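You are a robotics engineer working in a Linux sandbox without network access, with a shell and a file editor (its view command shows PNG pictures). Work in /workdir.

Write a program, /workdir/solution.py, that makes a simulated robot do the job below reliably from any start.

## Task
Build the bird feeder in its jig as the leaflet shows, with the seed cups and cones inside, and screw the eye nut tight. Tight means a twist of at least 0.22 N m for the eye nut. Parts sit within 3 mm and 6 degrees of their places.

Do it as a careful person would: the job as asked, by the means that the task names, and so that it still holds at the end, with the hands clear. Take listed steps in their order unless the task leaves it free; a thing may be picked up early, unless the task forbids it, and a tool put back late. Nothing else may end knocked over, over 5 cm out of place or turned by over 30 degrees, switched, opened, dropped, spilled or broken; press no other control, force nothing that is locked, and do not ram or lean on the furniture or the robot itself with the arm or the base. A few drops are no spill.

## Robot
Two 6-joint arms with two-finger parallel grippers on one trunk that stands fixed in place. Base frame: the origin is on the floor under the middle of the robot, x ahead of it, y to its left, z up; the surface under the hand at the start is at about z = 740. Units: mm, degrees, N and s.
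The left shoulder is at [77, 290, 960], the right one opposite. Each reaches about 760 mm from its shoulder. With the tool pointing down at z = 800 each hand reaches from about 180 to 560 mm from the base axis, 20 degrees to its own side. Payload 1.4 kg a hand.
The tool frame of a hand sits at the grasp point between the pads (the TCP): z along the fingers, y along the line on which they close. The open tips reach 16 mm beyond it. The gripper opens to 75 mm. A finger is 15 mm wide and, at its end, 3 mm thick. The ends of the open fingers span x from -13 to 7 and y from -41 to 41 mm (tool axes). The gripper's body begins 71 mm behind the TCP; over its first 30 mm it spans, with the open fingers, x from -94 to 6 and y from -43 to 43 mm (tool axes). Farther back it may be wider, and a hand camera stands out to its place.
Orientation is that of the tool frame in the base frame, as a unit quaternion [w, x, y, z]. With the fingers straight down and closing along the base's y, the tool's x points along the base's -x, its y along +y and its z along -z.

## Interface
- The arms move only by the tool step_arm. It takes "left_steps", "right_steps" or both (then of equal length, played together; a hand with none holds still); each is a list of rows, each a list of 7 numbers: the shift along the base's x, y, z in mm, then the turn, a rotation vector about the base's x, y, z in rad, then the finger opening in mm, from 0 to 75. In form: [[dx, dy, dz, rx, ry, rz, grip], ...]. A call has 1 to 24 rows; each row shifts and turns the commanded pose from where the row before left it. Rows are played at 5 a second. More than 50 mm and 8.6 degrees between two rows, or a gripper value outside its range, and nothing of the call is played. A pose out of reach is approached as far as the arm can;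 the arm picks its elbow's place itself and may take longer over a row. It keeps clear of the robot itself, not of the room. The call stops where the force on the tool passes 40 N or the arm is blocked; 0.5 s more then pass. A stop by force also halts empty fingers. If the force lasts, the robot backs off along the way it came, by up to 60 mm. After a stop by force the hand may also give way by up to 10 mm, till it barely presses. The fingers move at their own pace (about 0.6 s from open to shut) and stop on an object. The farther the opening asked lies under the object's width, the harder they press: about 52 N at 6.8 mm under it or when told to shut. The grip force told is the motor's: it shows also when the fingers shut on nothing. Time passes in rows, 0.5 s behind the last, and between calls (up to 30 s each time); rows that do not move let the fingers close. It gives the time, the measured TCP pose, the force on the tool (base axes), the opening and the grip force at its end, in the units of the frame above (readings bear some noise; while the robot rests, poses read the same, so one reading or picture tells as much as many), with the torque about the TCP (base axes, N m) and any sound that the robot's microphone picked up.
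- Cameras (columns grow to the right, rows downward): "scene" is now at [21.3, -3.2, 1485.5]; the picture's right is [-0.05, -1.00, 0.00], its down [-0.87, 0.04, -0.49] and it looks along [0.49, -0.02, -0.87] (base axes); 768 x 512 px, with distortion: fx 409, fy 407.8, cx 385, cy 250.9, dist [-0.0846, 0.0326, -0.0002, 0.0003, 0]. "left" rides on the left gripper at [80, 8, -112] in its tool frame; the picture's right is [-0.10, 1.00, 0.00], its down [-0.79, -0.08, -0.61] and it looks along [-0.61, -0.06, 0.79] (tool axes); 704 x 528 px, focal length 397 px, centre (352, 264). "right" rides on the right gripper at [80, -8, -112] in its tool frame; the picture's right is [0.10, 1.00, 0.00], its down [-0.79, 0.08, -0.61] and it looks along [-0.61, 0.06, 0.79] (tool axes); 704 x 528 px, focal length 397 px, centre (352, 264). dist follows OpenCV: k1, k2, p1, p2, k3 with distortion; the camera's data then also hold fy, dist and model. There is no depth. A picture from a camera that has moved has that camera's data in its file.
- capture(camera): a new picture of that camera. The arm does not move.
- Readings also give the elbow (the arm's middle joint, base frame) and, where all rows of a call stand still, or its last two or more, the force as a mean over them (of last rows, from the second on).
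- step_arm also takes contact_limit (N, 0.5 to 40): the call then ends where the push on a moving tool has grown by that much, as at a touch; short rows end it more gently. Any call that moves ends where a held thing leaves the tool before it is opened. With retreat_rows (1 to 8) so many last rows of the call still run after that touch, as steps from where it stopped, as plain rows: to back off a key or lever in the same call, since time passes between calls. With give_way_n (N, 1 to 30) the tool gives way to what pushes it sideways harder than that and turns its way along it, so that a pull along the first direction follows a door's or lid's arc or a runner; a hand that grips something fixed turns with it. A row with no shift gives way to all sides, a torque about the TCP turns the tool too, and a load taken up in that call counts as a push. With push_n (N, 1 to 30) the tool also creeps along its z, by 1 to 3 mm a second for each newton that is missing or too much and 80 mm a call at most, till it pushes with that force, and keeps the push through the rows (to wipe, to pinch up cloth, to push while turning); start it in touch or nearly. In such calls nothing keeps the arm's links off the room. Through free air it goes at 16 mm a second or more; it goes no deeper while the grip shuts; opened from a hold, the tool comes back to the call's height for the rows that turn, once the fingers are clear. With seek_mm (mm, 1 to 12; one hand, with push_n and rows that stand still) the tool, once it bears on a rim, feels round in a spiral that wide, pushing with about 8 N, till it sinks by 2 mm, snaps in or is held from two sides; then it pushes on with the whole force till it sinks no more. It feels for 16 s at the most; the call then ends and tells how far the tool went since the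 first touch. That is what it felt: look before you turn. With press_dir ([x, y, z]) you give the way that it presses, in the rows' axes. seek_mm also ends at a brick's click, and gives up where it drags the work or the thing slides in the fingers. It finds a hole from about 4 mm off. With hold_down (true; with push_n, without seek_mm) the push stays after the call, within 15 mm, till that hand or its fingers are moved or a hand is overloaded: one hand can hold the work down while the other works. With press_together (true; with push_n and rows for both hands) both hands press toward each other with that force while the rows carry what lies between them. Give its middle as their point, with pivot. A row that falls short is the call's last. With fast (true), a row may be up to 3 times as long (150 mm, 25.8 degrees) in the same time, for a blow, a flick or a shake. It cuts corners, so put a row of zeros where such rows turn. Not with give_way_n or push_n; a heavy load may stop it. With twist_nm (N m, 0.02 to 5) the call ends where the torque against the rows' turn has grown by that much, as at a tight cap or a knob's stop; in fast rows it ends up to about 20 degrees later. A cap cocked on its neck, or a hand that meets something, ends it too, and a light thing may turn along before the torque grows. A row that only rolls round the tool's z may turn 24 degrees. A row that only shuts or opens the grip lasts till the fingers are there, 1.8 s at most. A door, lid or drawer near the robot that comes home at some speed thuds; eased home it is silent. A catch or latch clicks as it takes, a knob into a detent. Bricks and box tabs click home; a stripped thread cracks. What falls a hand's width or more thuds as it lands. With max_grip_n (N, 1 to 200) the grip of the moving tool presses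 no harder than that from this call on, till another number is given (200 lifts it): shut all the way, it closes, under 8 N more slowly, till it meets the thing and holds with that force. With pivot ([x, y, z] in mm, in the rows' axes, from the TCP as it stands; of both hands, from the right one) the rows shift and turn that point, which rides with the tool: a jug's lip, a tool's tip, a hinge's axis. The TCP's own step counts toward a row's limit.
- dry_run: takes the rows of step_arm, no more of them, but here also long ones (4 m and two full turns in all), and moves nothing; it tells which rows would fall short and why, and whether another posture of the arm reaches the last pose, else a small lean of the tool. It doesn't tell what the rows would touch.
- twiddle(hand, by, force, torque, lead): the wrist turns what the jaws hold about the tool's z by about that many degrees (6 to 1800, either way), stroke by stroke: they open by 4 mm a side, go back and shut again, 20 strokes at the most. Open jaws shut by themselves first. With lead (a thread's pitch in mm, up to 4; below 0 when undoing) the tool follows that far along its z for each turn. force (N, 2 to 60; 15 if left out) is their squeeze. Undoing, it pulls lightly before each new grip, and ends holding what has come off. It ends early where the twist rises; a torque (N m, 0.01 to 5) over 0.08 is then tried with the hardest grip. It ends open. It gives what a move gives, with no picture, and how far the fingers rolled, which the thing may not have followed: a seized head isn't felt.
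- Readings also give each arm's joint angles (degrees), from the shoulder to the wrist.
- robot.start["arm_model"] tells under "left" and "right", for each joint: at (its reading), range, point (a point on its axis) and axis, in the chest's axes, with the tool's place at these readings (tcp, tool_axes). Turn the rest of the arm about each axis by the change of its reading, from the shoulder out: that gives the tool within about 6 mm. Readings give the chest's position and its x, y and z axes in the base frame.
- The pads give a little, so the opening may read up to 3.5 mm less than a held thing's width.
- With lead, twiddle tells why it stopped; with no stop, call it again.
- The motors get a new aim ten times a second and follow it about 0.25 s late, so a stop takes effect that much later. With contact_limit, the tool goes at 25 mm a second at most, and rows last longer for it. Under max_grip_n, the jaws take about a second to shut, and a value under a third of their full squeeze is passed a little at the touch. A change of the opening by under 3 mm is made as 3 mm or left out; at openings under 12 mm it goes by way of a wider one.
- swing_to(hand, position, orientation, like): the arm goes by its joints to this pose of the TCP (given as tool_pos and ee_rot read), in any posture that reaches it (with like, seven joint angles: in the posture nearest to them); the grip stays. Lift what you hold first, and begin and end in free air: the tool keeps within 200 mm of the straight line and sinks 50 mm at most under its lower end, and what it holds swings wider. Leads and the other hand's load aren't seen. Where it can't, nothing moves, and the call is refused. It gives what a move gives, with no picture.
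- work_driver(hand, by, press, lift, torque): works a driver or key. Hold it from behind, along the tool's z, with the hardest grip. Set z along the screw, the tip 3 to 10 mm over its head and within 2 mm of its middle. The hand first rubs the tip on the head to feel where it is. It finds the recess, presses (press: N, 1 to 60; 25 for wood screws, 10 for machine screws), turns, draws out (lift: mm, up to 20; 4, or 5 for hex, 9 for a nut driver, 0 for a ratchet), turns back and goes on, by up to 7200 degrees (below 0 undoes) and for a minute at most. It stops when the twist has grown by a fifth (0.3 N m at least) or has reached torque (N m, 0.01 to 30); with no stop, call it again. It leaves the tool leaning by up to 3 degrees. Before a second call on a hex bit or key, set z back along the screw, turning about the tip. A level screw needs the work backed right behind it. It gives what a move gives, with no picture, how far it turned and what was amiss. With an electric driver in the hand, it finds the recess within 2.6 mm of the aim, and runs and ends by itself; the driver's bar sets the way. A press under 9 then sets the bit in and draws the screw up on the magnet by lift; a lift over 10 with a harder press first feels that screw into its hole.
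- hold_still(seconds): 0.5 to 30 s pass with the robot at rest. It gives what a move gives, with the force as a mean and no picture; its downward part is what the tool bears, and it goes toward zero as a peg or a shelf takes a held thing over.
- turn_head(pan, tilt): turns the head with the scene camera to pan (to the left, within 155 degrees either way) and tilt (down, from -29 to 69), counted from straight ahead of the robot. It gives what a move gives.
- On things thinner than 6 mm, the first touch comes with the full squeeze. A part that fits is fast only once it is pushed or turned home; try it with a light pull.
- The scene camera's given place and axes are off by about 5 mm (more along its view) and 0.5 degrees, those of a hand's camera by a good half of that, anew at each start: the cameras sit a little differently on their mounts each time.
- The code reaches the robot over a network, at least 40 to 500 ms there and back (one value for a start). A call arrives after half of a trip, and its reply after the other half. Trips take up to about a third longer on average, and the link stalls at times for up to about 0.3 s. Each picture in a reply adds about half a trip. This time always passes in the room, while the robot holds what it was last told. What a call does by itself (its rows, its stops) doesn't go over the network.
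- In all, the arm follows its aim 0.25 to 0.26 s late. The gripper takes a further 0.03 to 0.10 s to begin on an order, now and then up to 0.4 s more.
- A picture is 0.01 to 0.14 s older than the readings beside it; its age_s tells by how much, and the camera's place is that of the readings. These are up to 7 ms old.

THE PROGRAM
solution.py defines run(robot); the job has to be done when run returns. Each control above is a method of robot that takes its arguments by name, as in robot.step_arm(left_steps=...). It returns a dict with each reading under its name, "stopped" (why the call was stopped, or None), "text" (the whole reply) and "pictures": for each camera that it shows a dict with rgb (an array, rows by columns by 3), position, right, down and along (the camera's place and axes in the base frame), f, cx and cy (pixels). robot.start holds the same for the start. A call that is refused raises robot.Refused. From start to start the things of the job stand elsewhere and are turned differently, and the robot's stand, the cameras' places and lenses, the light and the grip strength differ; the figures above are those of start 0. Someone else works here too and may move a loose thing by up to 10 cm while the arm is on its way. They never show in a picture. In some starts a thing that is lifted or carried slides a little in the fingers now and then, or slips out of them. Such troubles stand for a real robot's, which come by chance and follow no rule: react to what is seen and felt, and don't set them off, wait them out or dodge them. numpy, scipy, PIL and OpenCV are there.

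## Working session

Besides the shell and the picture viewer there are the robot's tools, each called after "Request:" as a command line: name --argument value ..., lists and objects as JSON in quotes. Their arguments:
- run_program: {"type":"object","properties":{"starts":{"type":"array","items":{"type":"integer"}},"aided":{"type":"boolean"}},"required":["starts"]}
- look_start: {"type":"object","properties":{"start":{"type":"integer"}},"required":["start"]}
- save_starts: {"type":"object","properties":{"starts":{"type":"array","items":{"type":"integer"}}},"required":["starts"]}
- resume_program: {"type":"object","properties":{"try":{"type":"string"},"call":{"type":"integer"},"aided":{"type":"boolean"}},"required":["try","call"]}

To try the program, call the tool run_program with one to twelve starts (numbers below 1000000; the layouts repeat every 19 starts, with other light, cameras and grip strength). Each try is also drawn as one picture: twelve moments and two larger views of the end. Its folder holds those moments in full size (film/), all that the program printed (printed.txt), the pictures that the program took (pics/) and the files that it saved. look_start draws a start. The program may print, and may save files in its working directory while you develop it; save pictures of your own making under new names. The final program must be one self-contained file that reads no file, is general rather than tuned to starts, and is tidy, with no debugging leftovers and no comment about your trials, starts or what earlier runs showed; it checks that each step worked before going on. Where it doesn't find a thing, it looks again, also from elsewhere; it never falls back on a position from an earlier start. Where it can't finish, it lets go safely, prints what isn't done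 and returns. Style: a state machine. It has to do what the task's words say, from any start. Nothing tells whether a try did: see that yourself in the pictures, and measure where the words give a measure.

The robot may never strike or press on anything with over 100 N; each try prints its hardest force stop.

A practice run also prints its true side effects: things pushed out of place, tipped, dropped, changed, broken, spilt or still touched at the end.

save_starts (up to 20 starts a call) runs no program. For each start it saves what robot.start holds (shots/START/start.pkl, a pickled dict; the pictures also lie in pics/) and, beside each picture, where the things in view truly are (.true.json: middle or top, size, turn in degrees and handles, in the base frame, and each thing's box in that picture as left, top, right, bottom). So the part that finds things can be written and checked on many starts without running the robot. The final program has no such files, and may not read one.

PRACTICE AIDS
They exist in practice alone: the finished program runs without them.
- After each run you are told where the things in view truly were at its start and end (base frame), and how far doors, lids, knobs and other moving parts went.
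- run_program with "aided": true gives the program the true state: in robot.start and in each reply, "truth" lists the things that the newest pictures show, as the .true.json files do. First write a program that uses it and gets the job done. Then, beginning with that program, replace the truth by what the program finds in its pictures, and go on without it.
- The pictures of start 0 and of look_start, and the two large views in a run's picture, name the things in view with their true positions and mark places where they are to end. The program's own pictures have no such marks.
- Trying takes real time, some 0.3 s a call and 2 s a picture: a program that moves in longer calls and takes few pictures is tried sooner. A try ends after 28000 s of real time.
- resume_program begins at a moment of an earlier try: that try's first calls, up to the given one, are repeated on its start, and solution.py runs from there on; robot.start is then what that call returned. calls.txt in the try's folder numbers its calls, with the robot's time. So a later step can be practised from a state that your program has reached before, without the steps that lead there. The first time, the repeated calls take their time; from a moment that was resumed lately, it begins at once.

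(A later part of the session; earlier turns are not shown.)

```bash
cd /workdir; cat src/g_find.py
```

```text
# ---------------------------------------------------------------- finding loose parts

@dataclass(eq=False)
class Part(Body):
    """A part of the kit.

    It is free after the travel against the way; it has a seat once it is in, and a holder while it is carried.
    """
    kind: Kind = None
    travel: float = 0.0
    way: tuple = (0, 0, -1)
    seat: Seat = None
    holder: Arm = None
    in_hand: np.ndarray = None
    play: np.ndarray = None
    width: float = 0.0


def likeness(features, tones):
    return np.max([np.exp(-0.5 * (((features - np.float32(mean)) / np.float32(size)) ** 2).sum(-1)) for mean, size in tones], axis=0)


def tone_features(view):
    logs = np.log(cv2.GaussianBlur(view.rgb, (0, 0), 0.8) + 8)
    light = logs.mean(2)
    busy = cv2.GaussianBlur(abs(light - cv2.GaussianBlur(light, (0, 0), 2)), (0, 0), 2)
    return np.dstack([logs[..., 0] - logs[..., 1], logs[..., 1] - logs[..., 2], busy])


class Scan:
    """What a located picture shows besides the bodies that are known."""

    def __init__(self, view, tint):
        self.view, self.bodies, self.maps = view, [], {}
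        self.features = tone_features(view) - tint
        self.plain = likeness(self.features, BACKGROUND)
        angles = 2 * np.pi * np.arange(View.BINS) / View.BINS
        self.lines = np.einsum("khw,kc->hwc", view.edge_map(0.5), np.float32([np.cos(angles), np.sin(angles)]).T / 360)
        self.depth = np.full(view.size[::-1], np.inf, np.float32)
        self.free = np.ones(view.size[::-1], np.float32)

    def copy(self, parts):
        """The same scan with these parts known too."""
        twin = copy.copy(self)
        twin.lines, twin.free = self.lines.copy(), self.free.copy()
        twin.explain([Body(part.shape, part.pose) for part in parts])
        return twin

    def explain(self, bodies):
        """Takes these bodies' edges and colours out of what is to be searched."""
        view, eye = self.view, self.view.pose[:3, 3]
        self.bodies, self.maps = self.bodies + bodies, {}
        columns, rows = np.meshgrid(*[np.arange(1.5, size, 4) for size in view.size])
        rays, depth = view.rays(np.c_[columns.ravel(), rows.ravel()]), np.full(columns.size, np.inf, np.float32)
        for body in bodies:
            if body.shape is not MAT:
                near, axes = rays_near(eye, rays, apply(body.pose, body.shape.centre), body.shape.radius), body.pose[:3, :3]
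                depth[near] = np.minimum(depth[near], body.shape.cast((eye - body.pose[:3, 3]) @ axes, rays[near] @ axes))
        depth = cv2.resize(depth.reshape(columns.shape), view.size, interpolation=cv2.INTER_NEAREST)
        self.depth = np.minimum(self.depth, depth)
        self.free[cv2.dilate(np.isfinite(depth).astype(np.uint8), np.ones((5, 5))) > 0] = 0
        known = np.zeros(view.size[::-1], np.uint8)
        column, row = Trace(view, self.bodies, [body for body in bodies if body.traced], 1).pixels.round().astype(int).T
        known[row, column] = 1
        self.lines[cv2.dilate(known, np.ones((5, 5))) > 0] = 0

    def sharpness(self, points):
        """In how many pixels a square millimetre shows at each of the points."""
        pixels, depth = self.view.project(points), np.linalg.norm(points - self.view.pose[:3, 3], axis=1)
        column, row = pixels.astype(int).clip(0, self.view.size - 1).T
        return self.view.inside(pixels, 15) * (depth < self.depth[row, column] + 4) * (self.view.focal[0] / depth) ** 2

    def layers(self, kind, blur):
        """For each pixel: the edge direction (doubled), how well the colour suits the kind, and the free depth."""
        if (kind, blur) not in self.maps:
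            colour = np.log((likeness(self.features, kind.tones) + 0.1) / (0.7 * self.plain + 0.16)) / 2
            colour = np.minimum(colour, self.free)
            self.maps[kind, blur] = cv2.copyMakeBorder(
                np.dstack([cv2.GaussianBlur(self.lines, (0, 0), blur) * blur ** 0.7, cv2.GaussianBlur(colour, (0, 0), blur),
                           self.depth])[2:-2, 2:-2], 2, 2, 2, 2, cv2.BORDER_CONSTANT, value=0).astype(np.float32)
        return self.maps[kind, blur]

    def read(self, layers, points):
        """The layers' values at these points (n x 3 x m, in the camera's frame), and whether the points can be seen."""
        view = self.view
        flat = points[:, :2] / np.maximum(points[:, 2:], 1)
        column, row = ((flat[:, k] * float(view.focal[k]) + float(view.middle[k]) + 0.5).clip(0, view.size[k] - 1).astype(np.int32)
                       for k in (0, 1))
        values = layers.reshape(-1, 4)[row * int(view.size[0]) + column]
        return values, (points ** 2).sum(1) < (values[..., 3] + 4) ** 2, flat

    def score(self, kind, poses, blur):
        """How strongly the picture speaks for a part of this kind at each of the poses; blur is in mm."""
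        place, direction, first, second, smooth, inner = kind.template
        local = (inverse(self.view.pose) @ poses).astype(np.float32)
        axes, origin = local[:, :3, :3], local[:, :3, 3:]
        scale = self.view.focal[0] / max(self.view.pose[2, 3] - TABLE_HEIGHT, 150) / 1.15
        layers = self.layers(kind, max(round(blur * scale), 1))
        values, seen, _ = self.read(layers, axes @ inner.T.astype(np.float32) + origin)
        scores = (values[..., 2] * seen).mean(1)
        rows = np.flatnonzero(seen.any(1))
        axes, origin = axes[rows], origin[rows]
        eye = -(origin.transpose(0, 2, 1) @ axes)[:, 0]
        facing = [(eye @ normal.T - (place * normal).sum(1)) / np.linalg.norm(eye, axis=1, keepdims=True) for normal in (first, second)]
        shown = np.where(smooth, abs(facing[0] + facing[1]) < 0.55, np.where(facing[0] * facing[1] < 0, 1, 0.4 * (facing[0] > 0)))
        values, seen, flat = self.read(layers, axes @ place.T + origin)
        heading = axes @ direction.T
        dx, dy = (heading[:, k] - flat[:, k] * heading[:, 2] for k in (0, 1))
        length = np.sqrt(dx * dx + dy * dy) + 1e-6
        agreement = (values[..., 0] * (dx * dx - dy * dy) + values[..., 1] * 2 * dx * dy) / length * np.where(smooth, 1, -1)
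        scores[rows] += 1.5 * (shown * seen * (agreement - 0.12 * length)).sum(1) / (shown * length).sum(1)
        return scores * min(scale, 1.0) ** 0.5


class Floor:
    """The heights of the table and of what is known to lie on it."""

    def __init__(self, kit, bodies):
        self.corner = kit[:2, 3] - (320, 800)
        cells = self.corner + 4 * np.stack(np.meshgrid(range(200), range(400), indexing="ij"), -1)
        on_mat = MAT.distance(apply(inverse(kit), np.c_[cells.reshape(-1, 2), np.full(80000, kit[2, 3] + MAT_TOP - 1)])) < 0
        self.heights = np.where(on_mat, MAT_TOP, TABLE_TOP).reshape(200, 400) + kit[2, 3]
        for body in bodies:
            points = apply(body.pose, body.shape.skin)
            np.maximum.at(self.heights, self.cells(points), points[:, 2])

    def cells(self, points):
        return tuple(((points[..., k] - self.corner[k]) / 4).round().astype(int).clip(0, size - 1) for k, size in enumerate((200, 400)))

    def settle(self, kind, rest, places, headings):
        """The poses in which a part comes to rest on what lies under it."""
        poses = np.tile(np.eye(4), (len(places), 1, 1))
        poses[:, :3, :3] = Rotation.from_rotvec(np.outer(headings, Z)).as_matrix()
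        poses[:, :2, 3] = places[:, :2]
        lying = rest @ shift(*-kind.shape.centre)
        skin = apply(lying, kind.shape.skin)
        under = skin[skin[:, 2] < skin[:, 2].min() + 3]
        under = under[np.linspace(0, len(under) - 1, 40).astype(int)]
        heights = self.heights[self.cells(under @ poses[:, :3, :3].transpose(0, 2, 1) + poses[:, None, :3, 3])] - under[:, 2]
        slopes = np.linspace(-0.2, 0.2, 17) if kind.long else np.zeros(1)
        lifts = (heights[:, None] - slopes[:, None] * under[:, 0]).max(2) + 4 * abs(slopes)
        poses[:, 2, 3] = lifts.min(1) - 4 * abs(slopes[lifts.argmin(1)])
        poses[:, :3, :3] = poses[:, :3, :3] @ Rotation.from_rotvec(np.outer(-slopes[lifts.argmin(1)], Y)).as_matrix()
        return poses @ lying

    def free_places(self, kind, rests, kit):
        """Poses in which a part can be laid on the mat well away from all else, each with a cost."""
        level = self.heights - kit[2, 3] - MAT_TOP
        to_things, to_edge = (4 * cv2.distanceTransform(np.uint8(free), cv2.DIST_L2, 5) for free in (level < 1, level > -1))
        grid = apply(kit, np.array(list(itertools.product(range(-175, 140, 15), range(-390, 400, 15), [0]))))
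        found = []
        for rank, rest in enumerate(rests):
            lying = rest @ shift(*-kind.shape.centre)
            skin = apply(lying, kind.shape.skin)
            rim = skin[ConvexHull(skin[:, :2]).vertices]
            rim = np.vstack([rim[::len(rim) // 12 + 1] * share for share in (1, 0.75, 0.5, 0.25)])
            for heading in (0,) if kind.round and not rank else range(0, 360, 30):
                cells = self.cells(grid[:, None] + apply(turn(Z, heading), rim))
                spare = np.minimum(to_things[cells].min(1), 8 * to_edge[cells].min(1))
                costs = np.where(spare > 18, 8 * np.exp(-spare / 30) + 3 * (rank > 0), np.inf)
                while costs.min() < np.inf:
                    x, y, _ = grid[costs.argmin()]
                    found.append((costs.min(), shift(x, y, kit[2, 3] + MAT_TOP - skin[:, 2].min()) @ turn(Z, heading) @ lying))
                    costs[np.linalg.norm(grid[:, :2] - (x, y), axis=1) < (40 if kind.round and not rank else 150)] = np.inf
        return found


def resting_doubt(kind, pose):
    """The covariance of a part's pose when it was found lying there."""
    long = kind.long
    axis = np.outer(pose[:3, 0], pose[:3, 0]) * long
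    cov = np.diag(np.r_[3, 3, 1.5 + 2 * long, np.radians([2, 2, 10 - 7 * long])] ** 2)
    cov[3:, 3:] += axis * np.radians(9) ** 2
    return cov


def guesses(scans, floor, kind, rest, places):
    """The likeliest poses for a part that lies in this way with its middle near one of the places, each with its score."""
    middles = np.c_[places[:, :2], floor.heights[floor.cells(places)] + np.ptp(apply(rest, kind.shape.skin)[:, 2]) / 2]
    appeal = np.zeros(len(places))
    for scan in scans:
        values, seen, _ = scan.read(scan.layers(kind, 3), apply(inverse(scan.view.pose), middles).T[None])
        appeal += (seen * values[..., 2])[0]
    spots = middles[np.argsort(-appeal - 0.25 * RNG.gumbel(size=len(appeal)))[:500]]
    spots = np.repeat(spots, 8 if kind.long else 4, 0)
    headings = RNG.uniform(0, 2 * np.pi, len(spots))
    for blur in (5, 4, 3, 2, 1.5, 1.5):
        poses = floor.settle(kind, rest, spots, headings)
        scores = sum(scan.score(kind, poses, blur) for scan in scans)
        order, best = np.argsort(-scores), []
        while len(order) and len(best) < 20:
            near = np.linalg.norm(spots[order, :2] - spots[order[0], :2], axis=1) < 0.6 * kind.shape.radius + 8
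            best += list(np.resize(order[near][:4], 4))
            order = order[~near]
        draws = RNG.standard_normal((25 * len(best), 4)) * (np.arange(25 * len(best))[:, None] % 25 > 0)
        spots, headings = np.repeat(spots[best], 25, 0), np.repeat(headings[best], 25)
        spots[:, :2] += blur * (0.7 * draws[:, :2] + 0.03 * kind.shape.radius * draws[:, 3:] * np.c_[np.cos(headings), np.sin(headings)])
        headings += draws[:, 2] * blur / kind.shape.radius * RNG.choice((1, 1, 5), len(spots))
    return [(scores[k], poses[k]) for k in best[::4]]


def fitted(scans, kind, pose):
    """A guess brought onto the pictures' edges: how strongly they speak for it, and the part."""
    part = Part(kind.shape, pose, resting_doubt(kind, pose), False, kind)
    for widths in ((2.5, 1.8, 1.3), (1.3, 1, 1)):
        traces = [Trace(scan.view, [*scan.bodies, part], [part], 2) for scan in scans]
        cov = adjust(traces, [part], widths, priors={part: pose})[part]
    part.cov = cov + spread(1, 1.5)
    shares, counts = np.array([trace.support() for trace in traces]).T
    scores = [scan.score(kind, part.pose[None], 1.2)[0] for scan in scans]
    return sum(scores) + 2 * (shares - 0.35) @ counts / max(counts.max(), 1), part


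def seeds_on_top(scans, pose):
    """Whether the top of a cup at this pose looks more like seeds than its bottom does."""
    disc, evidence = SPHERE * (10, 10, 0), 0
    for scan, (height, sign) in itertools.product(scans, ((37, 1), (0, -1))):
        points, eye = apply(pose @ shift(z=height), disc), scan.view.pose[:3, 3]
        pixels, sight = scan.view.project(points), eye - points[0]
        yellow = scan.view.sample(scan.features, pixels)[:, 1] - np.mean([mean[1] for mean, _ in PAPER])
        seen = in_sight(eye, points, scan.bodies) & scan.view.inside(pixels)
        evidence += sign * max(sign * sight @ pose[:3, 2], 0) / (sight @ sight) * (seen * yellow.clip(-0.1, 0.1)).mean()
    return evidence >= 0


def edge_fits(scans, floor, kind, centre, rest, headings):
    """The poses near this centre in which a part's exact edges fit best, the best first."""
    options = []
    for heading in headings:
        pose = floor.settle(kind, rest, centre[None], np.array([heading]))[0]
        body, middle = Body(kind.shape, pose, resting_doubt(kind, pose)), apply(pose, kind.shape.centre)
        traces = [Trace(scan.view, [*scan.bodies, body], [body], 2) for scan in scans]
        twist = search(traces, [body], middle, lever(middle - pose[:3, 3]) @ body.cov @ lever(middle - pose[:3, 3]).T + spread((4, 4, 1), 0), 400)
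        body.pose = nudged(pose, lever(pose[:3, 3] - middle) @ twist)
        adjust(traces, [body], (2, 1.4, 1, 1))
        shares, counts = np.array([trace.support() for trace in traces]).T
        options.append((shares @ counts / max(counts.sum(), 1), body.pose))
    return [pose for _, pose in sorted(options, key=lambda option: -option[0])]


def odd_roll(part):
    """How unusually a long part lies, from 0 (flat on a face) to 1 (upside down)."""
    up = np.abs(part.pose[2, 1:3])
    return 1.0 if part.pose[2, 2] < -0.7 and part.kind is not SLAT else up.min()


def refound(scans, lost):
    """The score and the part that the pictures show best near where one was last known to be."""
    body = Body(lost.shape, lost.pose)
    traces = [Trace(scan.view, [*scan.bodies, body], [body], 2) for scan in scans]
    score, part = fitted(scans, lost.kind, nudged(lost.pose, search(traces, [body], lost.pose[:3, 3], spread(5, 5))))
    part.travel, part.way = lost.travel, lost.way
    return score, part


def best_guess(scans, floor, kind, places, lost):
    """The score and the part of this kind that the pictures show best, near the places or near one that was lost."""
    found = sorted((guess for rest in kind.rests for guess in guesses(scans, floor, kind, rest, places)), key=lambda guess: -guess[0])
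    fits = sorted((fitted(scans, kind, pose) for _, pose in found[:16 if kind is NUT else 6]), key=lambda fit: -fit[0])
    centres = np.array([apply(part.pose, kind.shape.centre) for _, part in fits])
    if kind is NUT:
        apart = [centre for k, centre in enumerate(centres) if (np.linalg.norm(centres[:k] - centre, axis=1) > 12).all()]
        fits += [fitted(scans, kind, pose) for centre in apart[:4] for rest in kind.rests
                 for pose in edge_fits(scans, floor, kind, centre, rest, np.radians(range(0, 360, 24)))[:3]]
    elif kind.long:
        heading = np.arctan2(*fits[0][1].pose[1::-1, 0])
        fits += [fitted(scans, kind, pose) for rest in kind.rests for pose in edge_fits(scans, floor, kind, centres[0], rest, [heading] * 3)]
    score, part = max(fits, key=lambda fit: fit[0] * (1 - 0.25 * kind.long * odd_roll(fit[1])))
    score, part = max([(score, part)] + [refound(scans, each) for each in lost if each.kind is kind], key=lambda fit: fit[0])
    for scan in scans:
        scan.maps.clear()
    if kind is CUP and part.pose[2, 2] < 0.7 and not seeds_on_top(scans, part.pose):
        part.pose = part.pose @ shift(z=36) @ turn(X, 180)
    return score, part
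```

```bash
cd /workdir; cat src/g_world.py
```

```text
# ---------------------------------------------------------------- what is known of the table

SEEN = 0.4


def turned_cov(pose, cov):
    axes = np.kron(np.eye(2), pose[:3, :3])
    return axes @ cov @ axes.T


class World:
    """The jig, the parts and the robot's surroundings, kept up to date by looking."""

    def __init__(self, robot, drive):
        self.robot, self.drive = robot, drive
        self.stand = Body(ROBOT_STAND, np.eye(4), traced=False)
        self.kit, self.fixtures, self.solids, self.parts, self.margin = None, [], [self.stand], [], 3.0
        self.missing, self.lost, self.tints, self.views = list(LOOSE), [], {}, {}

    def set_kit(self, kit):
        self.kit = kit
        self.fixtures = [Body(BASE, kit), Body(JIG_AND_RACKS, kit)]
        self.solids = [Body(MAT, kit), self.stand, Body(TABLE, kit, traced=False), Body(LEAFLET, kit, traced=False)]
        self.parts = [Part(kind.shape, kit @ pose, spread(0.5, 0.3), kind=kind, travel=travel) for kind, pose, travel in RACKED]

    def capture(self, camera):
        return View(self.robot.capture(camera=camera)["pictures"][camera])

    def refresh(self):
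        """Brings up to date what goes with the arms."""
        self.stand.pose = shift(*np.mean([arm.state[12:15] for arm in self.drive.arms], axis=0))
        for part in self.parts:
            if part.holder:
                part.pose = part.holder.pose @ part.in_hand

    def bodies(self):
        """All that shows in a picture or hides something in it."""
        self.refresh()
        grippers = [Body(gripper(round(arm.width), False), arm.pose, traced=False) for arm in self.drive.arms]
        return self.fixtures + self.solids[:2] + self.parts + grippers

    def room(self, arm=None, without=(), coming=()):
        """What the arm must keep clear of; with no arm named, all but the arms. Parts that lie about get a margin."""
        self.refresh()
        other = arm and self.drive.other(arm)
        parts = [part for part in self.parts if part not in without and part.holder in (None, other)]
        solids = [Body(ROUND_STAND, solid.pose) if solid is self.stand else solid for solid in self.solids]
        extra = [apply(part.pose, part.shape.skin + self.margin * RNG.permutation(np.resize(SPHERE, part.shape.skin.shape)))
                 for part in parts if part in self.strays()]
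        if other:
            extra += [points for pose in (other.pose, *coming) for points in arm_skin(other, pose, other.width)]
        return Room(self.fixtures + parts, solids, extra)

    def floor(self, without=(), besides=()):
        return Floor(self.kit, self.fixtures + [part for part in self.parts if not part.holder and part not in without] + list(besides))

    def find_kit(self, view):
        """Finds the jig and its racks in the scene camera's picture; returns whether it did."""
        height = TABLE_HEIGHT - TABLE_TOP
        self.set_kit(shift(450, 0, height))
        trace = Trace(view, self.fixtures + self.solids[:1] + self.parts, pitch=8)
        points = apply(inverse(self.kit), trace.points[::len(trace.points) // 300 + 1])
        bins = trace.bins()[::len(trace.points) // 300 + 1]
        places = np.array(list(itertools.product(range(280, 640, 7), range(-260, 260, 7), [height])), np.float32)
        guesses = []
        for yaw in range(-15, 16, 3):
            scores = view.edge_scores(places[:, None] + apply(turn(Z, yaw), points).astype(np.float32), bins, 2)
            guesses.append((scores.max(), shift(*places[scores.argmax()]) @ turn(Z, yaw)))
        self.set_kit(max(guesses, key=lambda guess: guess[0])[1])
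        view.cov = spread(8, 1.5)
        bodies = self.fixtures + self.solids[:1] + self.parts
        support, _ = self.locate(view, bodies).support()
        kit = view.told @ inverse(view.pose) @ self.kit
        sight = kit[:3, 3] - view.told[:3, 3]
        kit = shift(*view.told[:3, 3] + sight * (height - view.told[2, 3]) / sight[2]) @ turn(Z, np.degrees(np.arctan2(kit[1, 0], kit[0, 0])))
        view.pose = kit @ inverse(self.kit) @ view.pose
        self.set_kit(kit)
        return support > 0.2

    @staticmethod
    def locate(view, bodies, traced=None):
        """Moves the view till the picture fits the bodies."""
        priors, trace = {view: view.pose}, Trace(view, bodies, traced)
        view.pose = nudged(view.pose, -search([trace], bodies, view.pose[:3, 3], view.cov))
        adjust([Trace(view, bodies, traced)], [view], priors=priors)
        trace = Trace(view, bodies, traced)
        adjust([trace], [view], (1.4, 1, 0.8), priors=priors)
        return trace

    def scan(self, view, camera):
        """Makes a located picture ready to be searched; the mat tells the camera's colour cast."""
        bodies = self.bodies()
        points = apply(self.kit, np.array(list(itertools.product(range(-180, 140, 20), range(-400, 400, 20), [MAT_TOP + 0.5]))))
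        points = points[in_sight(view.pose[:3, 3], points, bodies) & view.inside(view.project(points))]
        if len(points) > 40 or camera not in self.tints:
            self.tints[camera] = np.median(view.sample(tone_features(view), view.project(points)), 0) * np.float32((1, 1, 0))
        scan = Scan(view, self.tints[camera])
        scan.explain([Body(body.shape, body.pose, traced=body.traced) for body in bodies + self.solids[3:] if body not in self.loose()])
        return scan

    def loose(self):
        return [part for part in self.parts if not part.seat and not part.holder]

    def strays(self):
        """The loose parts that are not in their racks."""
        return [part for part in self.loose() if not part.traced]

    def lose(self, part):
        part.holder = None
        self.parts.remove(part)
        self.missing.append(part.kind)
        self.lost.append(part)

    def confirm(self, scans):
        """Drops the loose parts that the scans don't show where they were."""
        for part in self.loose():
            views = [Trace(scan.view, scan.bodies + self.loose(), [part], 2).measure(3).support() for scan in scans]
            if max([share for share, count in views if count > 25], default=1) < 0.45:
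                self.lose(part)

    def take_stock(self, scans, places, enough=1.5):
        """Looks for the missing parts near the places; returns the best guess that was too weak, if any."""
        scans, found = [scan.copy(self.loose()) for scan in scans], {}
        while self.missing:
            floor = self.floor()
            found = {kind: found.get(kind) or best_guess(scans, floor, kind, places, self.lost) for kind in self.missing}
            score, part = found.pop(max(found, key=lambda kind: found[kind][0]))
            if score < enough:
                return part if score > 0.4 * enough else None
            self.missing.remove(part.kind)
            self.parts.append(part)
            for scan in scans:
                scan.explain([Body(part.shape, part.pose)])
            found = {kind: (score, other) for kind, (score, other) in found.items()
                     if part.shape.distance(apply(inverse(part.pose) @ other.pose, other.shape.skin)).min() > 5}
        self.lost = []
        return None

    def calibrate_mount(self, arm):
        """Finds how the hand's camera sits, from its view of the fingers at several openings."""
        views = []
        for opening in (75, 40, AJAR):
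            self.drive.set_grip(arm, opening)
            views.append((self.capture(arm.hand), arm.width))
        arm.mount = fit_mount(views, nominal_mount(arm.hand))

    def look(self, arms, part=None):
        """Takes a picture with each of these hands' cameras, and corrects from them the arms and the part.

        Returns whether the pictures bear the part out.
        """
        views = {arm: self.capture(arm.hand) for arm in arms}
        for arm, view in views.items():
            arm.stands_at(view.told @ inverse(arm.told_mount))
        bodies, priors, ties, adrift = self.bodies(), {}, [], []
        landmarks = [body for body in bodies if body.traced and body is not part]
        for arm, view in views.items():
            view.pose, view.cov, _ = arm.camera()
            priors[view] = view.pose
            trace = Trace(view, bodies, landmarks)
            if len(trace.owner) > 60:
                view.pose = nudged(view.pose, -search([trace], landmarks, view.pose[:3, 3], 1.5 * view.cov, 600))
                adjust([Trace(view, bodies, landmarks)], [view], (2, 1.4, 1), priors=priors)
            else:
                adrift.append(view)
        focus = [part] if part else []
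        if part:
            expected = part.pose
            main = views[part.holder or arms[0]]
            if part.holder:
                part.pose = main.pose @ inverse(part.holder.mount) @ part.in_hand
                part.cov = turned_cov(part.holder.pose, part.play)
            elif main in adrift:
                carry = lever(part.pose[:3, 3] - main.pose[:3, 3])
                part.cov = part.cov + carry @ main.cov @ carry.T
            priors[part] = self.match(part, [view for view in views.values() if view is main or view not in adrift], bodies)
            if part.holder:
                ties.append((main, part, inverse(main.pose) @ priors[part], part.cov))
                part.cov = None
            for view in set(adrift) - {main}:
                view.pose = nudged(view.pose, -search([Trace(view, bodies, focus, 2)], focus, view.pose[:3, 3], 3 * view.cov))
        for widths in ((2, 1.4, 1), (1.2, 1, 0.8, 0.8)):
            traces = [Trace(view, bodies, traced, pitch) for view in views.values() for traced, pitch in ((landmarks, 4), (focus, 2))]
            covs = adjust(traces, [*views.values(), *focus], widths, ties, priors)
        for arm, view in views.items():
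            arm.learn(view.pose, covs[view])
        self.views = views
        if part:
            part.cov = covs[part] + spread(0.5, 0.5)
            self.support = borne_out(traces, part)
            if self.support < SEEN:
                part.pose = expected
                return False
            if part.kind.round:
                part.pose = unspun(part.pose, expected)
            if part.holder:
                part.in_hand = part.holder.mount @ inverse(main.pose) @ part.pose
        return True

    @staticmethod
    def match(part, views, bodies):
        """Brings the part onto its edges, searching more widely if they are not where it should be.

        Returns the pose from which it is then expected not to stray.
        """
        expected, doubt, fits = part.pose, part.cov, []
        for widening in (1, 3, 6):
            part.pose, part.cov = expected, doubt * widening ** 2
            part.pose = nudged(expected, search([Trace(view, bodies, [part], 2) for view in views], [part], expected[:3, 3], part.cov))
            traces = [Trace(view, bodies, [part], 2) for view in views]
            adjust(traces, [part], (2, 1.4, 1, 1), priors={part: expected})
            fits.append((borne_out(traces, part) - 0.02 * widening, part.pose, expected if widening == 1 else part.pose))
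            if fits[-1][0] > 0.62:
                break
        _, part.pose, expected = max(fits, key=lambda fit: fit[0])
        part.cov = doubt
        return expected


def borne_out(traces, part):
    shares, counts = np.array([trace.support([part]) for trace in traces]).T
    return shares @ counts / max(counts.sum(), 20)


def finger_edges(opening):
    """Points on those edges of the fingers that the hand's own camera sees."""
    z, back, front, inner, outer = np.array(FINGER).T
    lines = [(a, b, int(1.2 * (a[2] - b[2])) + 1) for x, y in ((front, outer), (back, inner))
             for a, b in itertools.pairwise(np.c_[x, y + opening / 2, z])]
    lines.append((*[np.array([front[0], opening / 2 + y, z[0]]) for y in (0.7, 2.0)], 9))
    place = np.vstack([np.linspace(a, b, count, endpoint=False) for a, b, count in lines])
    tangent = np.vstack([np.tile(unit(b - a), (count, 1)) for a, b, count in lines])
    return *[np.vstack([points, points * (1, -1, 1)]) for points in (place, tangent)], np.zeros(2 * len(place), int)


def fit_mount(views, mount):
    """The camera's pose in the tool frame that fits these pairs of view and opening."""
    tool, traces, fits = Body(None, np.eye(4), spread(2.8, 0.07)), [], []
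    for view, opening in views:
        view.pose = mount
        traces.append(Trace(view, [tool], edges=finger_edges(opening)))
    for start in [search(traces, [tool], np.zeros(3), 1.5 * tool.cov) for _ in range(4)]:
        tool.pose = nudged(np.eye(4), start)
        for widths in ((3, 2, 1.4, 1), (1.4, 1, 1, 0.8, 0.8)):
            adjust(traces, [tool], widths, priors={tool: np.eye(4)})
        fits.append((sum(trace.support()[0] for trace in traces), tool.pose))
    return inverse(max(fits, key=lambda fit: fit[0])[1]) @ mount
```

```bash
cd /workdir; cat src/h_plan.py
```

```text
# ---------------------------------------------------------------- planning

FREE, WIDE, CELL = 14.0, 26.0, 16.0
HAND_HULL = Convex(gripper(0).corners).corners


class Room:
    """All that a hand must keep clear of: small things as points, large ones as solids."""

    def __init__(self, bodies, solids=(), extra=()):
        self.solids = [(solid.shape, inverse(solid.pose)) for solid in solids]
        self.points = np.vstack([apply(body.pose, body.shape.skin) for body in bodies] + list(extra))
        index = (self.points / CELL).round().astype(int)
        _, first, self.cell_of = np.unique(index @ (1, 1 << 10, 1 << 20), return_index=True, return_inverse=True)
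        self.cells = index[first] * CELL
        self.tree = cKDTree(self.points, 40, balanced_tree=False, compact_nodes=False)
        self.besides = np.zeros((0, 3))

    def and_part(self, shape, pose):
        """The same room with one more part in it, which counts for the hand alone."""
        room = copy.copy(self)
        room.besides = apply(pose, shape.skin)
        return room

    def ground(self, place):
        """The height of the mat or the table under a place."""
        low = np.array([[*place[:2], TABLE_HEIGHT + 1]])
        on_mat = any(solid is MAT and solid.distance(apply(back, low))[0] < 0 for solid, back in self.solids)
        return TABLE_HEIGHT + on_mat * (MAT_TOP - TABLE_TOP)

    def clear_of(self, shape, pose, most=FREE):
        """How far the shape at this pose is from everything, up to the most that matters."""
        back, reach = inverse(pose), most + 0.87 * CELL
        near = np.linalg.norm(self.cells - apply(pose, shape.centre), axis=1) < shape.radius + reach
        near[near] = shape.distance(apply(back, self.cells[near])) < reach
        points = np.vstack([self.points[near[self.cell_of]], self.besides]) if near.any() else self.besides
        own = apply(pose, shape.wire)
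        return min([shape.distance(apply(back, points)).min(initial=most)]
                   + [solid.distance(apply(place, own)).min() for solid, place in self.solids])

    def around(self, arm, q, opening, load=None, most=FREE):
        """The room left round an arm in this posture; load is (shape, pose in the tool)."""
        pose, centres = arm.pose_at(q), ball_centres(arm.hand, q + arm.offsets)
        distances = np.min([self.tree.query(centres, distance_upper_bound=45 + most)[0]]
                           + [solid.distance(apply(place, centres)) for solid, place in self.solids], axis=0)
        nearest = min((distances - BALL_RADII)[2:].min(), self.clear_of(gripper(round(opening)), pose, most))
        return nearest if load is None else min(nearest, self.clear_of(load[0], pose @ load[1], most))

    def clearance(self, arm, pose, opening, load=None):
        """The room left round an arm with its tool at this pose, which must be within its reach."""
        q = arm.joints(pose)
        return self.around(arm, q, opening, load) if slack(q) >= -1.5 else -np.inf

    def way_out(self, arm, pose, directions, opening, load, need):
        """The end of the first straight way from the pose into free room, if need be with the tool leaning more and more."""
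        start = self.clearance(arm, pose, opening, load)
        level = unit(np.cross(pose[:3, 3] - arm_base(arm.hand), Z))
        for lean, direction in itertools.product((0, 0.003), directions) if start >= need else ():
            for distance in (6, 13, 21, 30, 40, 52, 66, 82, 100, 120):
                end = nudged(pose, np.r_[unit(direction), lean * level] * distance)
                clear = self.clearance(arm, end, opening, load)
                if clear < max(need, min(start - 1, 3)):
                    break
                if clear >= FREE and distance > 20:
                    return end
        return None


def arm_skin(arm, pose, opening):
    """Points that stand a little out from the arm with its tool at this pose; those of its links come first."""
    centres = ball_centres(arm.hand, arm.joints(pose) + arm.offsets)
    balls = centres[:, None] + SPHERE * (BALL_RADII[:, None, None] + 15)
    hand = apply(pose, gripper(round(opening)).skin)
    return [balls.reshape(-1, 3), hand, (hand[::12, None] + 15 * SPHERE[:12]).reshape(-1, 3)]


def passable(room, arm, start, end, opening, load, margin):
    """Whether the arm keeps the margin on the straight line between two postures; near a tight end, less will do."""
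    count = int((abs(end - start) @ (9, 9, 7, 5, 4, 2.5)) / (margin + 10)) + 2
    ends = [room.around(arm, q, opening, load, margin + 2) - 2 for q in (start, end)]
    need = np.minimum(np.minimum(ends[0] + 3 * np.arange(count), ends[1] + 3 * np.arange(count)[::-1]), margin)
    postures, order = np.linspace(start, end, count), np.argsort((np.arange(count) * 0.618 + 0.5) % 1)
    return all(room.around(arm, postures[k], opening, load, margin) >= need[k] for k in order)


def route(room, arm, goal, opening, load=None):
    """Postures that lead the arm from where it is to the goal posture without touching anything, or None."""
    def raised(q, height):
        pose = arm.pose_at(q)
        home = unit((arm_base(arm.hand) - pose[:3, 3]) * (1, 1, 0))
        return [arm.joints(moved(pose, height * (Z + share * home))) for share in (0, 0.8)] + [q - (0, height / 8, 0, 0, 0, 0)]

    nodes, verdicts = [arm.q, goal], {}
    for margin, heights, strays in ((WIDE, (), 0), (WIDE, (40, 90, 160), 6), (10, (), 0), (10, (25, 220), 30), (6, (60,), 40)):
        fresh = [q for end in nodes[:2] for height in heights for q in raised(end, height)]
        fresh += [arm.q + RNG.random(6) * (goal - arm.q) + RNG.normal((0, -18, -10, 0, 0, 0), (10, 12, 15, 15, 12, 25))
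                  for _ in range(strays)]
        nodes += [q for q in fresh if slack(q) > 0 and room.around(arm, q, opening, load, WIDE) >= max(margin, FREE)]
        verdicts = {pair: good for pair, good in verdicts.items() if good}
        table = np.array(nodes)
        lengths = np.linalg.norm((table[:, None] - table) * (1, 1, 1, 0.6, 0.6, 0.5), axis=2) + 6
        for _ in range(30 if margin == WIDE else 120):
            before, path = dijkstra(lengths, indices=1, return_predecessors=True)[1], [0]
            if before[0] < 0:
                break
            while path[-1] != 1:
                path.append(before[path[-1]])
            for a, b in itertools.pairwise(path):
                if (a, b) not in verdicts:
                    verdicts[a, b] = passable(room, arm, nodes[a], nodes[b], opening, load, margin)
                if not verdicts[a, b]:
                    lengths[a, b] = lengths[b, a] = np.inf
                    break
            else:
                return [nodes[k] for k in path[1:]]
    return None


def viewpoints(arm, target, distances=(230, 280), rises=(15, 30, 45, 60, 80)):
    """Tool poses within reach from which the hand's camera sees the target above the fingers."""
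    aim = frame(arm.mount[:3, 3], rotation(np.radians(-19) * Y))
    poses = np.array([shift(*target) @ turn(Z, azimuth) for azimuth in range(0, 360, 20)])[:, None] @ np.array(
        [turn(Y, 90 + rise) @ turn(Z, roll) @ shift(z=-distance) @ inverse(aim)
         for rise in rises for roll in range(-135, 181, 45) for distance in distances])
    return poses[slack(arm.joints(poses)) > 4]


def stretch(room):
    """The cost of a posture that has so many degrees left to the nearest joint limit."""
    return np.where(room >= -1, 2 * np.exp(-room.clip(-2) / 8) + 3 * np.exp(-room.clip(-2) / 2), np.inf)


def cramp(room):
    """The cost of a hold that leaves the hand so many mm of room."""
    return 6 * np.exp(-np.maximum(room, -1) / 2.5)


# ---------------------------------------------------------------- ways to hold a part

@dataclass(eq=False)
class Hold:
    """A way to hold a part at one place, with the ends of the straight ways to it for the empty and the loaded hand."""
    arm: Arm
    grasp: np.ndarray
    width: float
    part: np.ndarray
    opening: float
    empty_out: np.ndarray = None
    loaded_out: np.ndarray = None
    corner: np.ndarray = None
    stop: float = 0.0
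    cost: float = 0.0

    @property
    def pose(self):
        return self.part @ self.grasp

    def outside(self, pose, loaded):
        """The end of the way out when the tool truly holds at this pose."""
        return nudged(pose, twist_between(self.pose, self.loaded_out if loaded else self.empty_out))

    def nearness(self, shape, body):
        """How near the hand, or the part of this shape in it, comes to the body on the ways to this hold."""
        points, hand = apply(body.pose, body.shape.skin), (gripper(round(self.opening)), np.eye(4))
        load = (shape, inverse(self.grasp))
        return min(solid.distance(apply(inverse(nudged(a, twist_between(a, b) * share) @ place), points)).min()
                   for a, b, solids in ((self.pose, self.empty_out, [hand]), (self.pose, self.corner, [hand, load]),
                                        (self.corner, self.loaded_out, [hand, load]))
                   for share in np.linspace(0, 1, 5) for solid, place in solids)


class Spot:
    """A place where a part is taken or put, in one of some poses. It leaves against the way, and is free after the travel.

    The holds are worked out only as they are asked for. A grasp that is the only one may graze what is near.
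    """

    def __init__(self, room, kind, grasps, poses, way=-Z, travel=0.0, gaps=(9, 6, 4), stops=(0,), costs=0.0):
        self.room, self.kind, self.grasps, self.way, self.travel, self.gaps = room, kind, grasps, np.array(way), travel, gaps
        self.poses = np.array([moved(pose, -self.way * stop) @ twin for stop in stops for pose in poses for twin in kind.twins])
        self.stops = np.repeat(stops, len(poses) * len(kind.twins))
        self.costs = np.repeat(np.tile(np.ones(len(poses)) * costs, len(stops)), len(kind.twins)) + (self.stops > 0) + 0.2 * self.stops
        self.need = 0.5 if len(grasps[0]) > 1 else -0.7
        self.bounds, self.holds = {}, {}

    def bound(self, arm):
        """For each grasp and pose that is still in doubt, the least that its hold can cost."""
        if arm not in self.bounds:
            tools = self.poses[None] @ self.grasps[0][:, None]
            lean = np.degrees(np.arccos(-tools[..., 2, 2].clip(-1, 1)))
            above = (tools[..., 2, :3] @ HAND_HULL.T).min(-1) + tools[..., 2, 3] - self.room.ground(self.poses[0, :3, 3])
            room = slack(arm.joints(tools))
            tools[..., :3, 3] += np.outer(self.stops - self.travel - 6, self.way)
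            cost = stretch(np.minimum(room, slack(arm.joints(tools)))) + (lean / 45) ** 2 + cramp(above) / 2 + self.costs
            self.bounds[arm] = np.where((above > self.need) & (lean < 110), cost, np.inf)
        return self.bounds[arm]

    def lowest(self, arm):
        """For each grasp, the least that it can cost here."""
        costs = self.bound(arm).min(1)
        for (owner, index), hold in self.holds.items():
            if owner is arm:
                costs[index] = min(costs[index], hold.cost)
        return costs

    def least(self, arm, index):
        """The least cost for this grasp, and its hold if that is settled."""
        bound, hold = self.bound(arm)[index].min(), self.holds.get((arm, index))
        return (hold.cost, hold) if hold and hold.cost <= bound + 0.5 + 0.2 * hold.cost else (bound, None)

    def check(self, arm, index):
        """Works out the cheapest hold of this grasp that is still in doubt."""
        bounds = self.bound(arm)[index]
        choice = bounds.argmin()
        hold = self.try_hold(arm, self.grasps[0][index], self.grasps[1][index], choice)
        if hold:
            hold.cost += bounds[choice]
            self.holds[arm, index] = min(hold, self.holds.get((arm, index), hold), key=lambda each: each.cost)
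        bounds[choice] = np.inf

    def ranked(self, arm, limit=20.0):
        """The arm's holds here with their whole costs, the cheapest first."""
        own = self.grasps[2]
        queue = sorted((cost, index) for index, cost in enumerate(own + self.lowest(arm)) if cost < limit)
        while queue:
            _, index = heapq.heappop(queue)
            cost, hold = self.least(arm, index)
            if hold:
                yield own[index] + cost, hold
            elif cost < limit:
                self.check(arm, index)
                heapq.heappush(queue, (own[index] + cost, index))

    def cheapest(self, arm):
        return list(itertools.islice(self.ranked(arm), 40))

    def try_hold(self, arm, grasp, width, choice):
        part, room = self.poses[choice], self.room
        pose, travel = part @ grasp, self.travel - self.stops[choice] + 4
        if room.clearance(arm, pose, width + 2 * self.gaps[-1]) < self.need:
            return None
        least = min(room.clearance(arm, moved(pose, -self.way * step), width)
                    for step in np.linspace(0, travel, int(travel / 12) + 2))
        if least < self.need:
            return None
        back, home = -pose[:3, 2], unit((arm_base(arm.hand) - pose[:3, 3]) * (1, 1, 0))
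        corner = moved(pose, -self.way * travel)
        loaded = room.way_out(arm, corner, (Z - self.way, Z, Z + home, Z + back, back, *(Z + 2 * s * X for s in SIGNS)),
                              width, (self.kind.shape, inverse(grasp)), self.need - 0.3)
        if loaded is None:
            return None
        beside = room.and_part(self.kind.shape, part)
        for rank, spare in enumerate(self.gaps):
            opening = min(width + 2 * spare, 75)
            empty = beside.way_out(arm, pose, (back, back + Z, Z, -self.way), opening, None, self.need)
            if empty is not None:
                tight = min(least, room.clearance(arm, pose, opening))
                cost = 0.7 * rank + cramp(tight)
                return Hold(arm, grasp, width, part, opening, empty, loaded, corner, self.stops[choice], cost)
        return None


class InHand(Spot):
    """The spot of a part that is held already: it has that one hold."""

    def __init__(self, part, arms):
        grasp, width = inverse(part.in_hand), part.width + 1
        super().__init__(None, part.kind, [grasp[None], np.array([width]), np.zeros(1)], [part.pose])
        self.bounds = {arm: np.full((1, 1), np.inf) for arm in arms}
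        self.holds = {(part.holder, 0): Hold(part.holder, grasp, width, part.pose, width)}


@dataclass
class Leg:
    """A part's next stretch of way: its cost with all that follows, the hold at its start and the hold at its end.

    The last hold is the one with which the part will reach its goal; a taker is the other hand's hold in a hand-over.
    """
    cost: float
    first: Hold
    second: Hold
    last: Hold
    taker: Hold = None


def best_transfer(arms, source, target, limit=30.0):
    """The cheapest leg that takes a part from one spot to another in one hand, or None."""
    own = source.grasps[2]
    queue = sorted((cost, k, index) for k, arm in enumerate(arms)
                   for index, cost in enumerate(own + source.lowest(arm) + target.lowest(arm)) if cost < limit)
    best, patience = None, 0.2
    while queue and queue[0][0] + patience < limit:
        _, k, index = heapq.heappop(queue)
        (first, taken), (second, put) = source.least(arms[k], index), target.least(arms[k], index)
        cost = own[index] + first + second
        if cost < limit and taken and put:
            best, limit = Leg(cost, taken, put, put), cost
        elif cost < limit:
            if not queue or cost <= queue[0][0] + 0.2:
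                (source if put else target).check(arms[k], index)
                patience += 0.03 * bool(best)
            heapq.heappush(queue, (cost, k, index))
    return best


def best_relay(arms, source, room, places, target=None):
    """The cheapest leg to one of the places (cost, pose) on the mat, from where the part can go on to the target."""
    kind, options = source.kind, []
    for spot, arm in itertools.product(filter(None, (source, target)), arms):
        spot.cheapest(arm)
    for cost, pose in places:
        inward = Spot(room, kind, source.grasps, [pose], costs=cost)
        legs = [(source, inward)] + ([(Spot(room, kind, target.grasps, [pose]), target)] if target else [])
        options.append((sum(min((a.grasps[2] + a.lowest(arm) + b.lowest(arm)).min() for arm in arms) for a, b in legs), legs))
    for bound, legs in sorted(options, key=lambda option: option[0])[:14]:
        first = bound < 50 and best_transfer(arms, *legs[0])
        onward = first and target and best_transfer(arms, *legs[1])
        if onward:
            return Leg(first.cost + onward.cost, first.first, first.second, onward.last)
        if first and not target:
            return first
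    return None


MEETINGS = np.array([frame(place, axes) for place in itertools.product((270, 330, 390), (-150, -50, 50, 150), (900, 970, 1040))
                     for axes in Rotation.random(500, random_state=2).as_matrix()])


def hands_apart(a, b):
    """Whether two open hands keep clear of each other in these holds on one part, and as either backs out."""
    between, skin = inverse(a.grasp) @ b.grasp, gripper(round(b.opening)).skin
    return all(gripper(round(a.opening)).distance(apply(shift(z=first) @ between @ shift(z=-second), skin[::stride])).min()
               > 7 + (first + second) / 5
               for first, second, stride in ((0, 0, 9), (0, 0, 1), (25, 0, 2), (55, 0, 2), (0, 25, 2), (0, 55, 2)))


def meet(room, kind, giver, taker):
    """Finds a place in the air where both arms can hold the part so, and completes the holds; returns its cost."""
    pair = (giver, taker)
    costs = sum(stretch(slack(hold.arm.joints(MEETINGS @ hold.grasp)) - 8) for hold in pair) + (MEETINGS[:, 2, 3] - 900) / 300
    for k in np.argsort(costs)[:30] if costs.min() < np.inf else ():
        for hold in pair:
            hold.part = MEETINGS[k]
            hold.loaded_out, hold.empty_out = hold.pose, hold.pose @ shift(z=-60)
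        links = [Room([], (), arm_skin(hold.arm, hold.pose, hold.opening)[:1]) for hold in pair[::-1]]
        if all(min(room.clearance(hold.arm, pose, hold.opening, (kind.shape, inverse(hold.grasp))),
                   other.clearance(hold.arm, pose, hold.opening)) >= FREE
               for hold, other in zip(pair, links) for pose in (hold.pose, hold.empty_out)):
            return costs[k]
    return np.inf


def best_handover(arms, source, room, target):
    """The cheapest leg on which one hand passes the part in the air to the other, which can bring it to the target."""
    kind, best = source.kind, None
    for giving, taking in (arms, arms[::-1]):
        firsts = source.cheapest(giving)
        lasts = target.cheapest(taking) if firsts else []
        pairs = sorted(((a + b, first, last, twin) for a, first in firsts for b, last in lasts for twin in kind.twins[::len(kind.twins) // 8 or 1]),
                       key=lambda pair: pair[0])
        tries = 0
        for cost, first, last, twin in pairs:
            if best and cost > best.cost - 1 or tries > 12:
                break
            giver = Hold(giving, first.grasp, first.width, None, first.width + 14)
            taker = Hold(taking, twin @ last.grasp, last.width, None, last.width + 18)
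            if hands_apart(giver, taker):
                cost, tries = cost + meet(room, kind, giver, taker), tries + 1
                if cost < (best.cost if best else np.inf):
                    best = Leg(cost, first, giver, last, taker)
    return best
```

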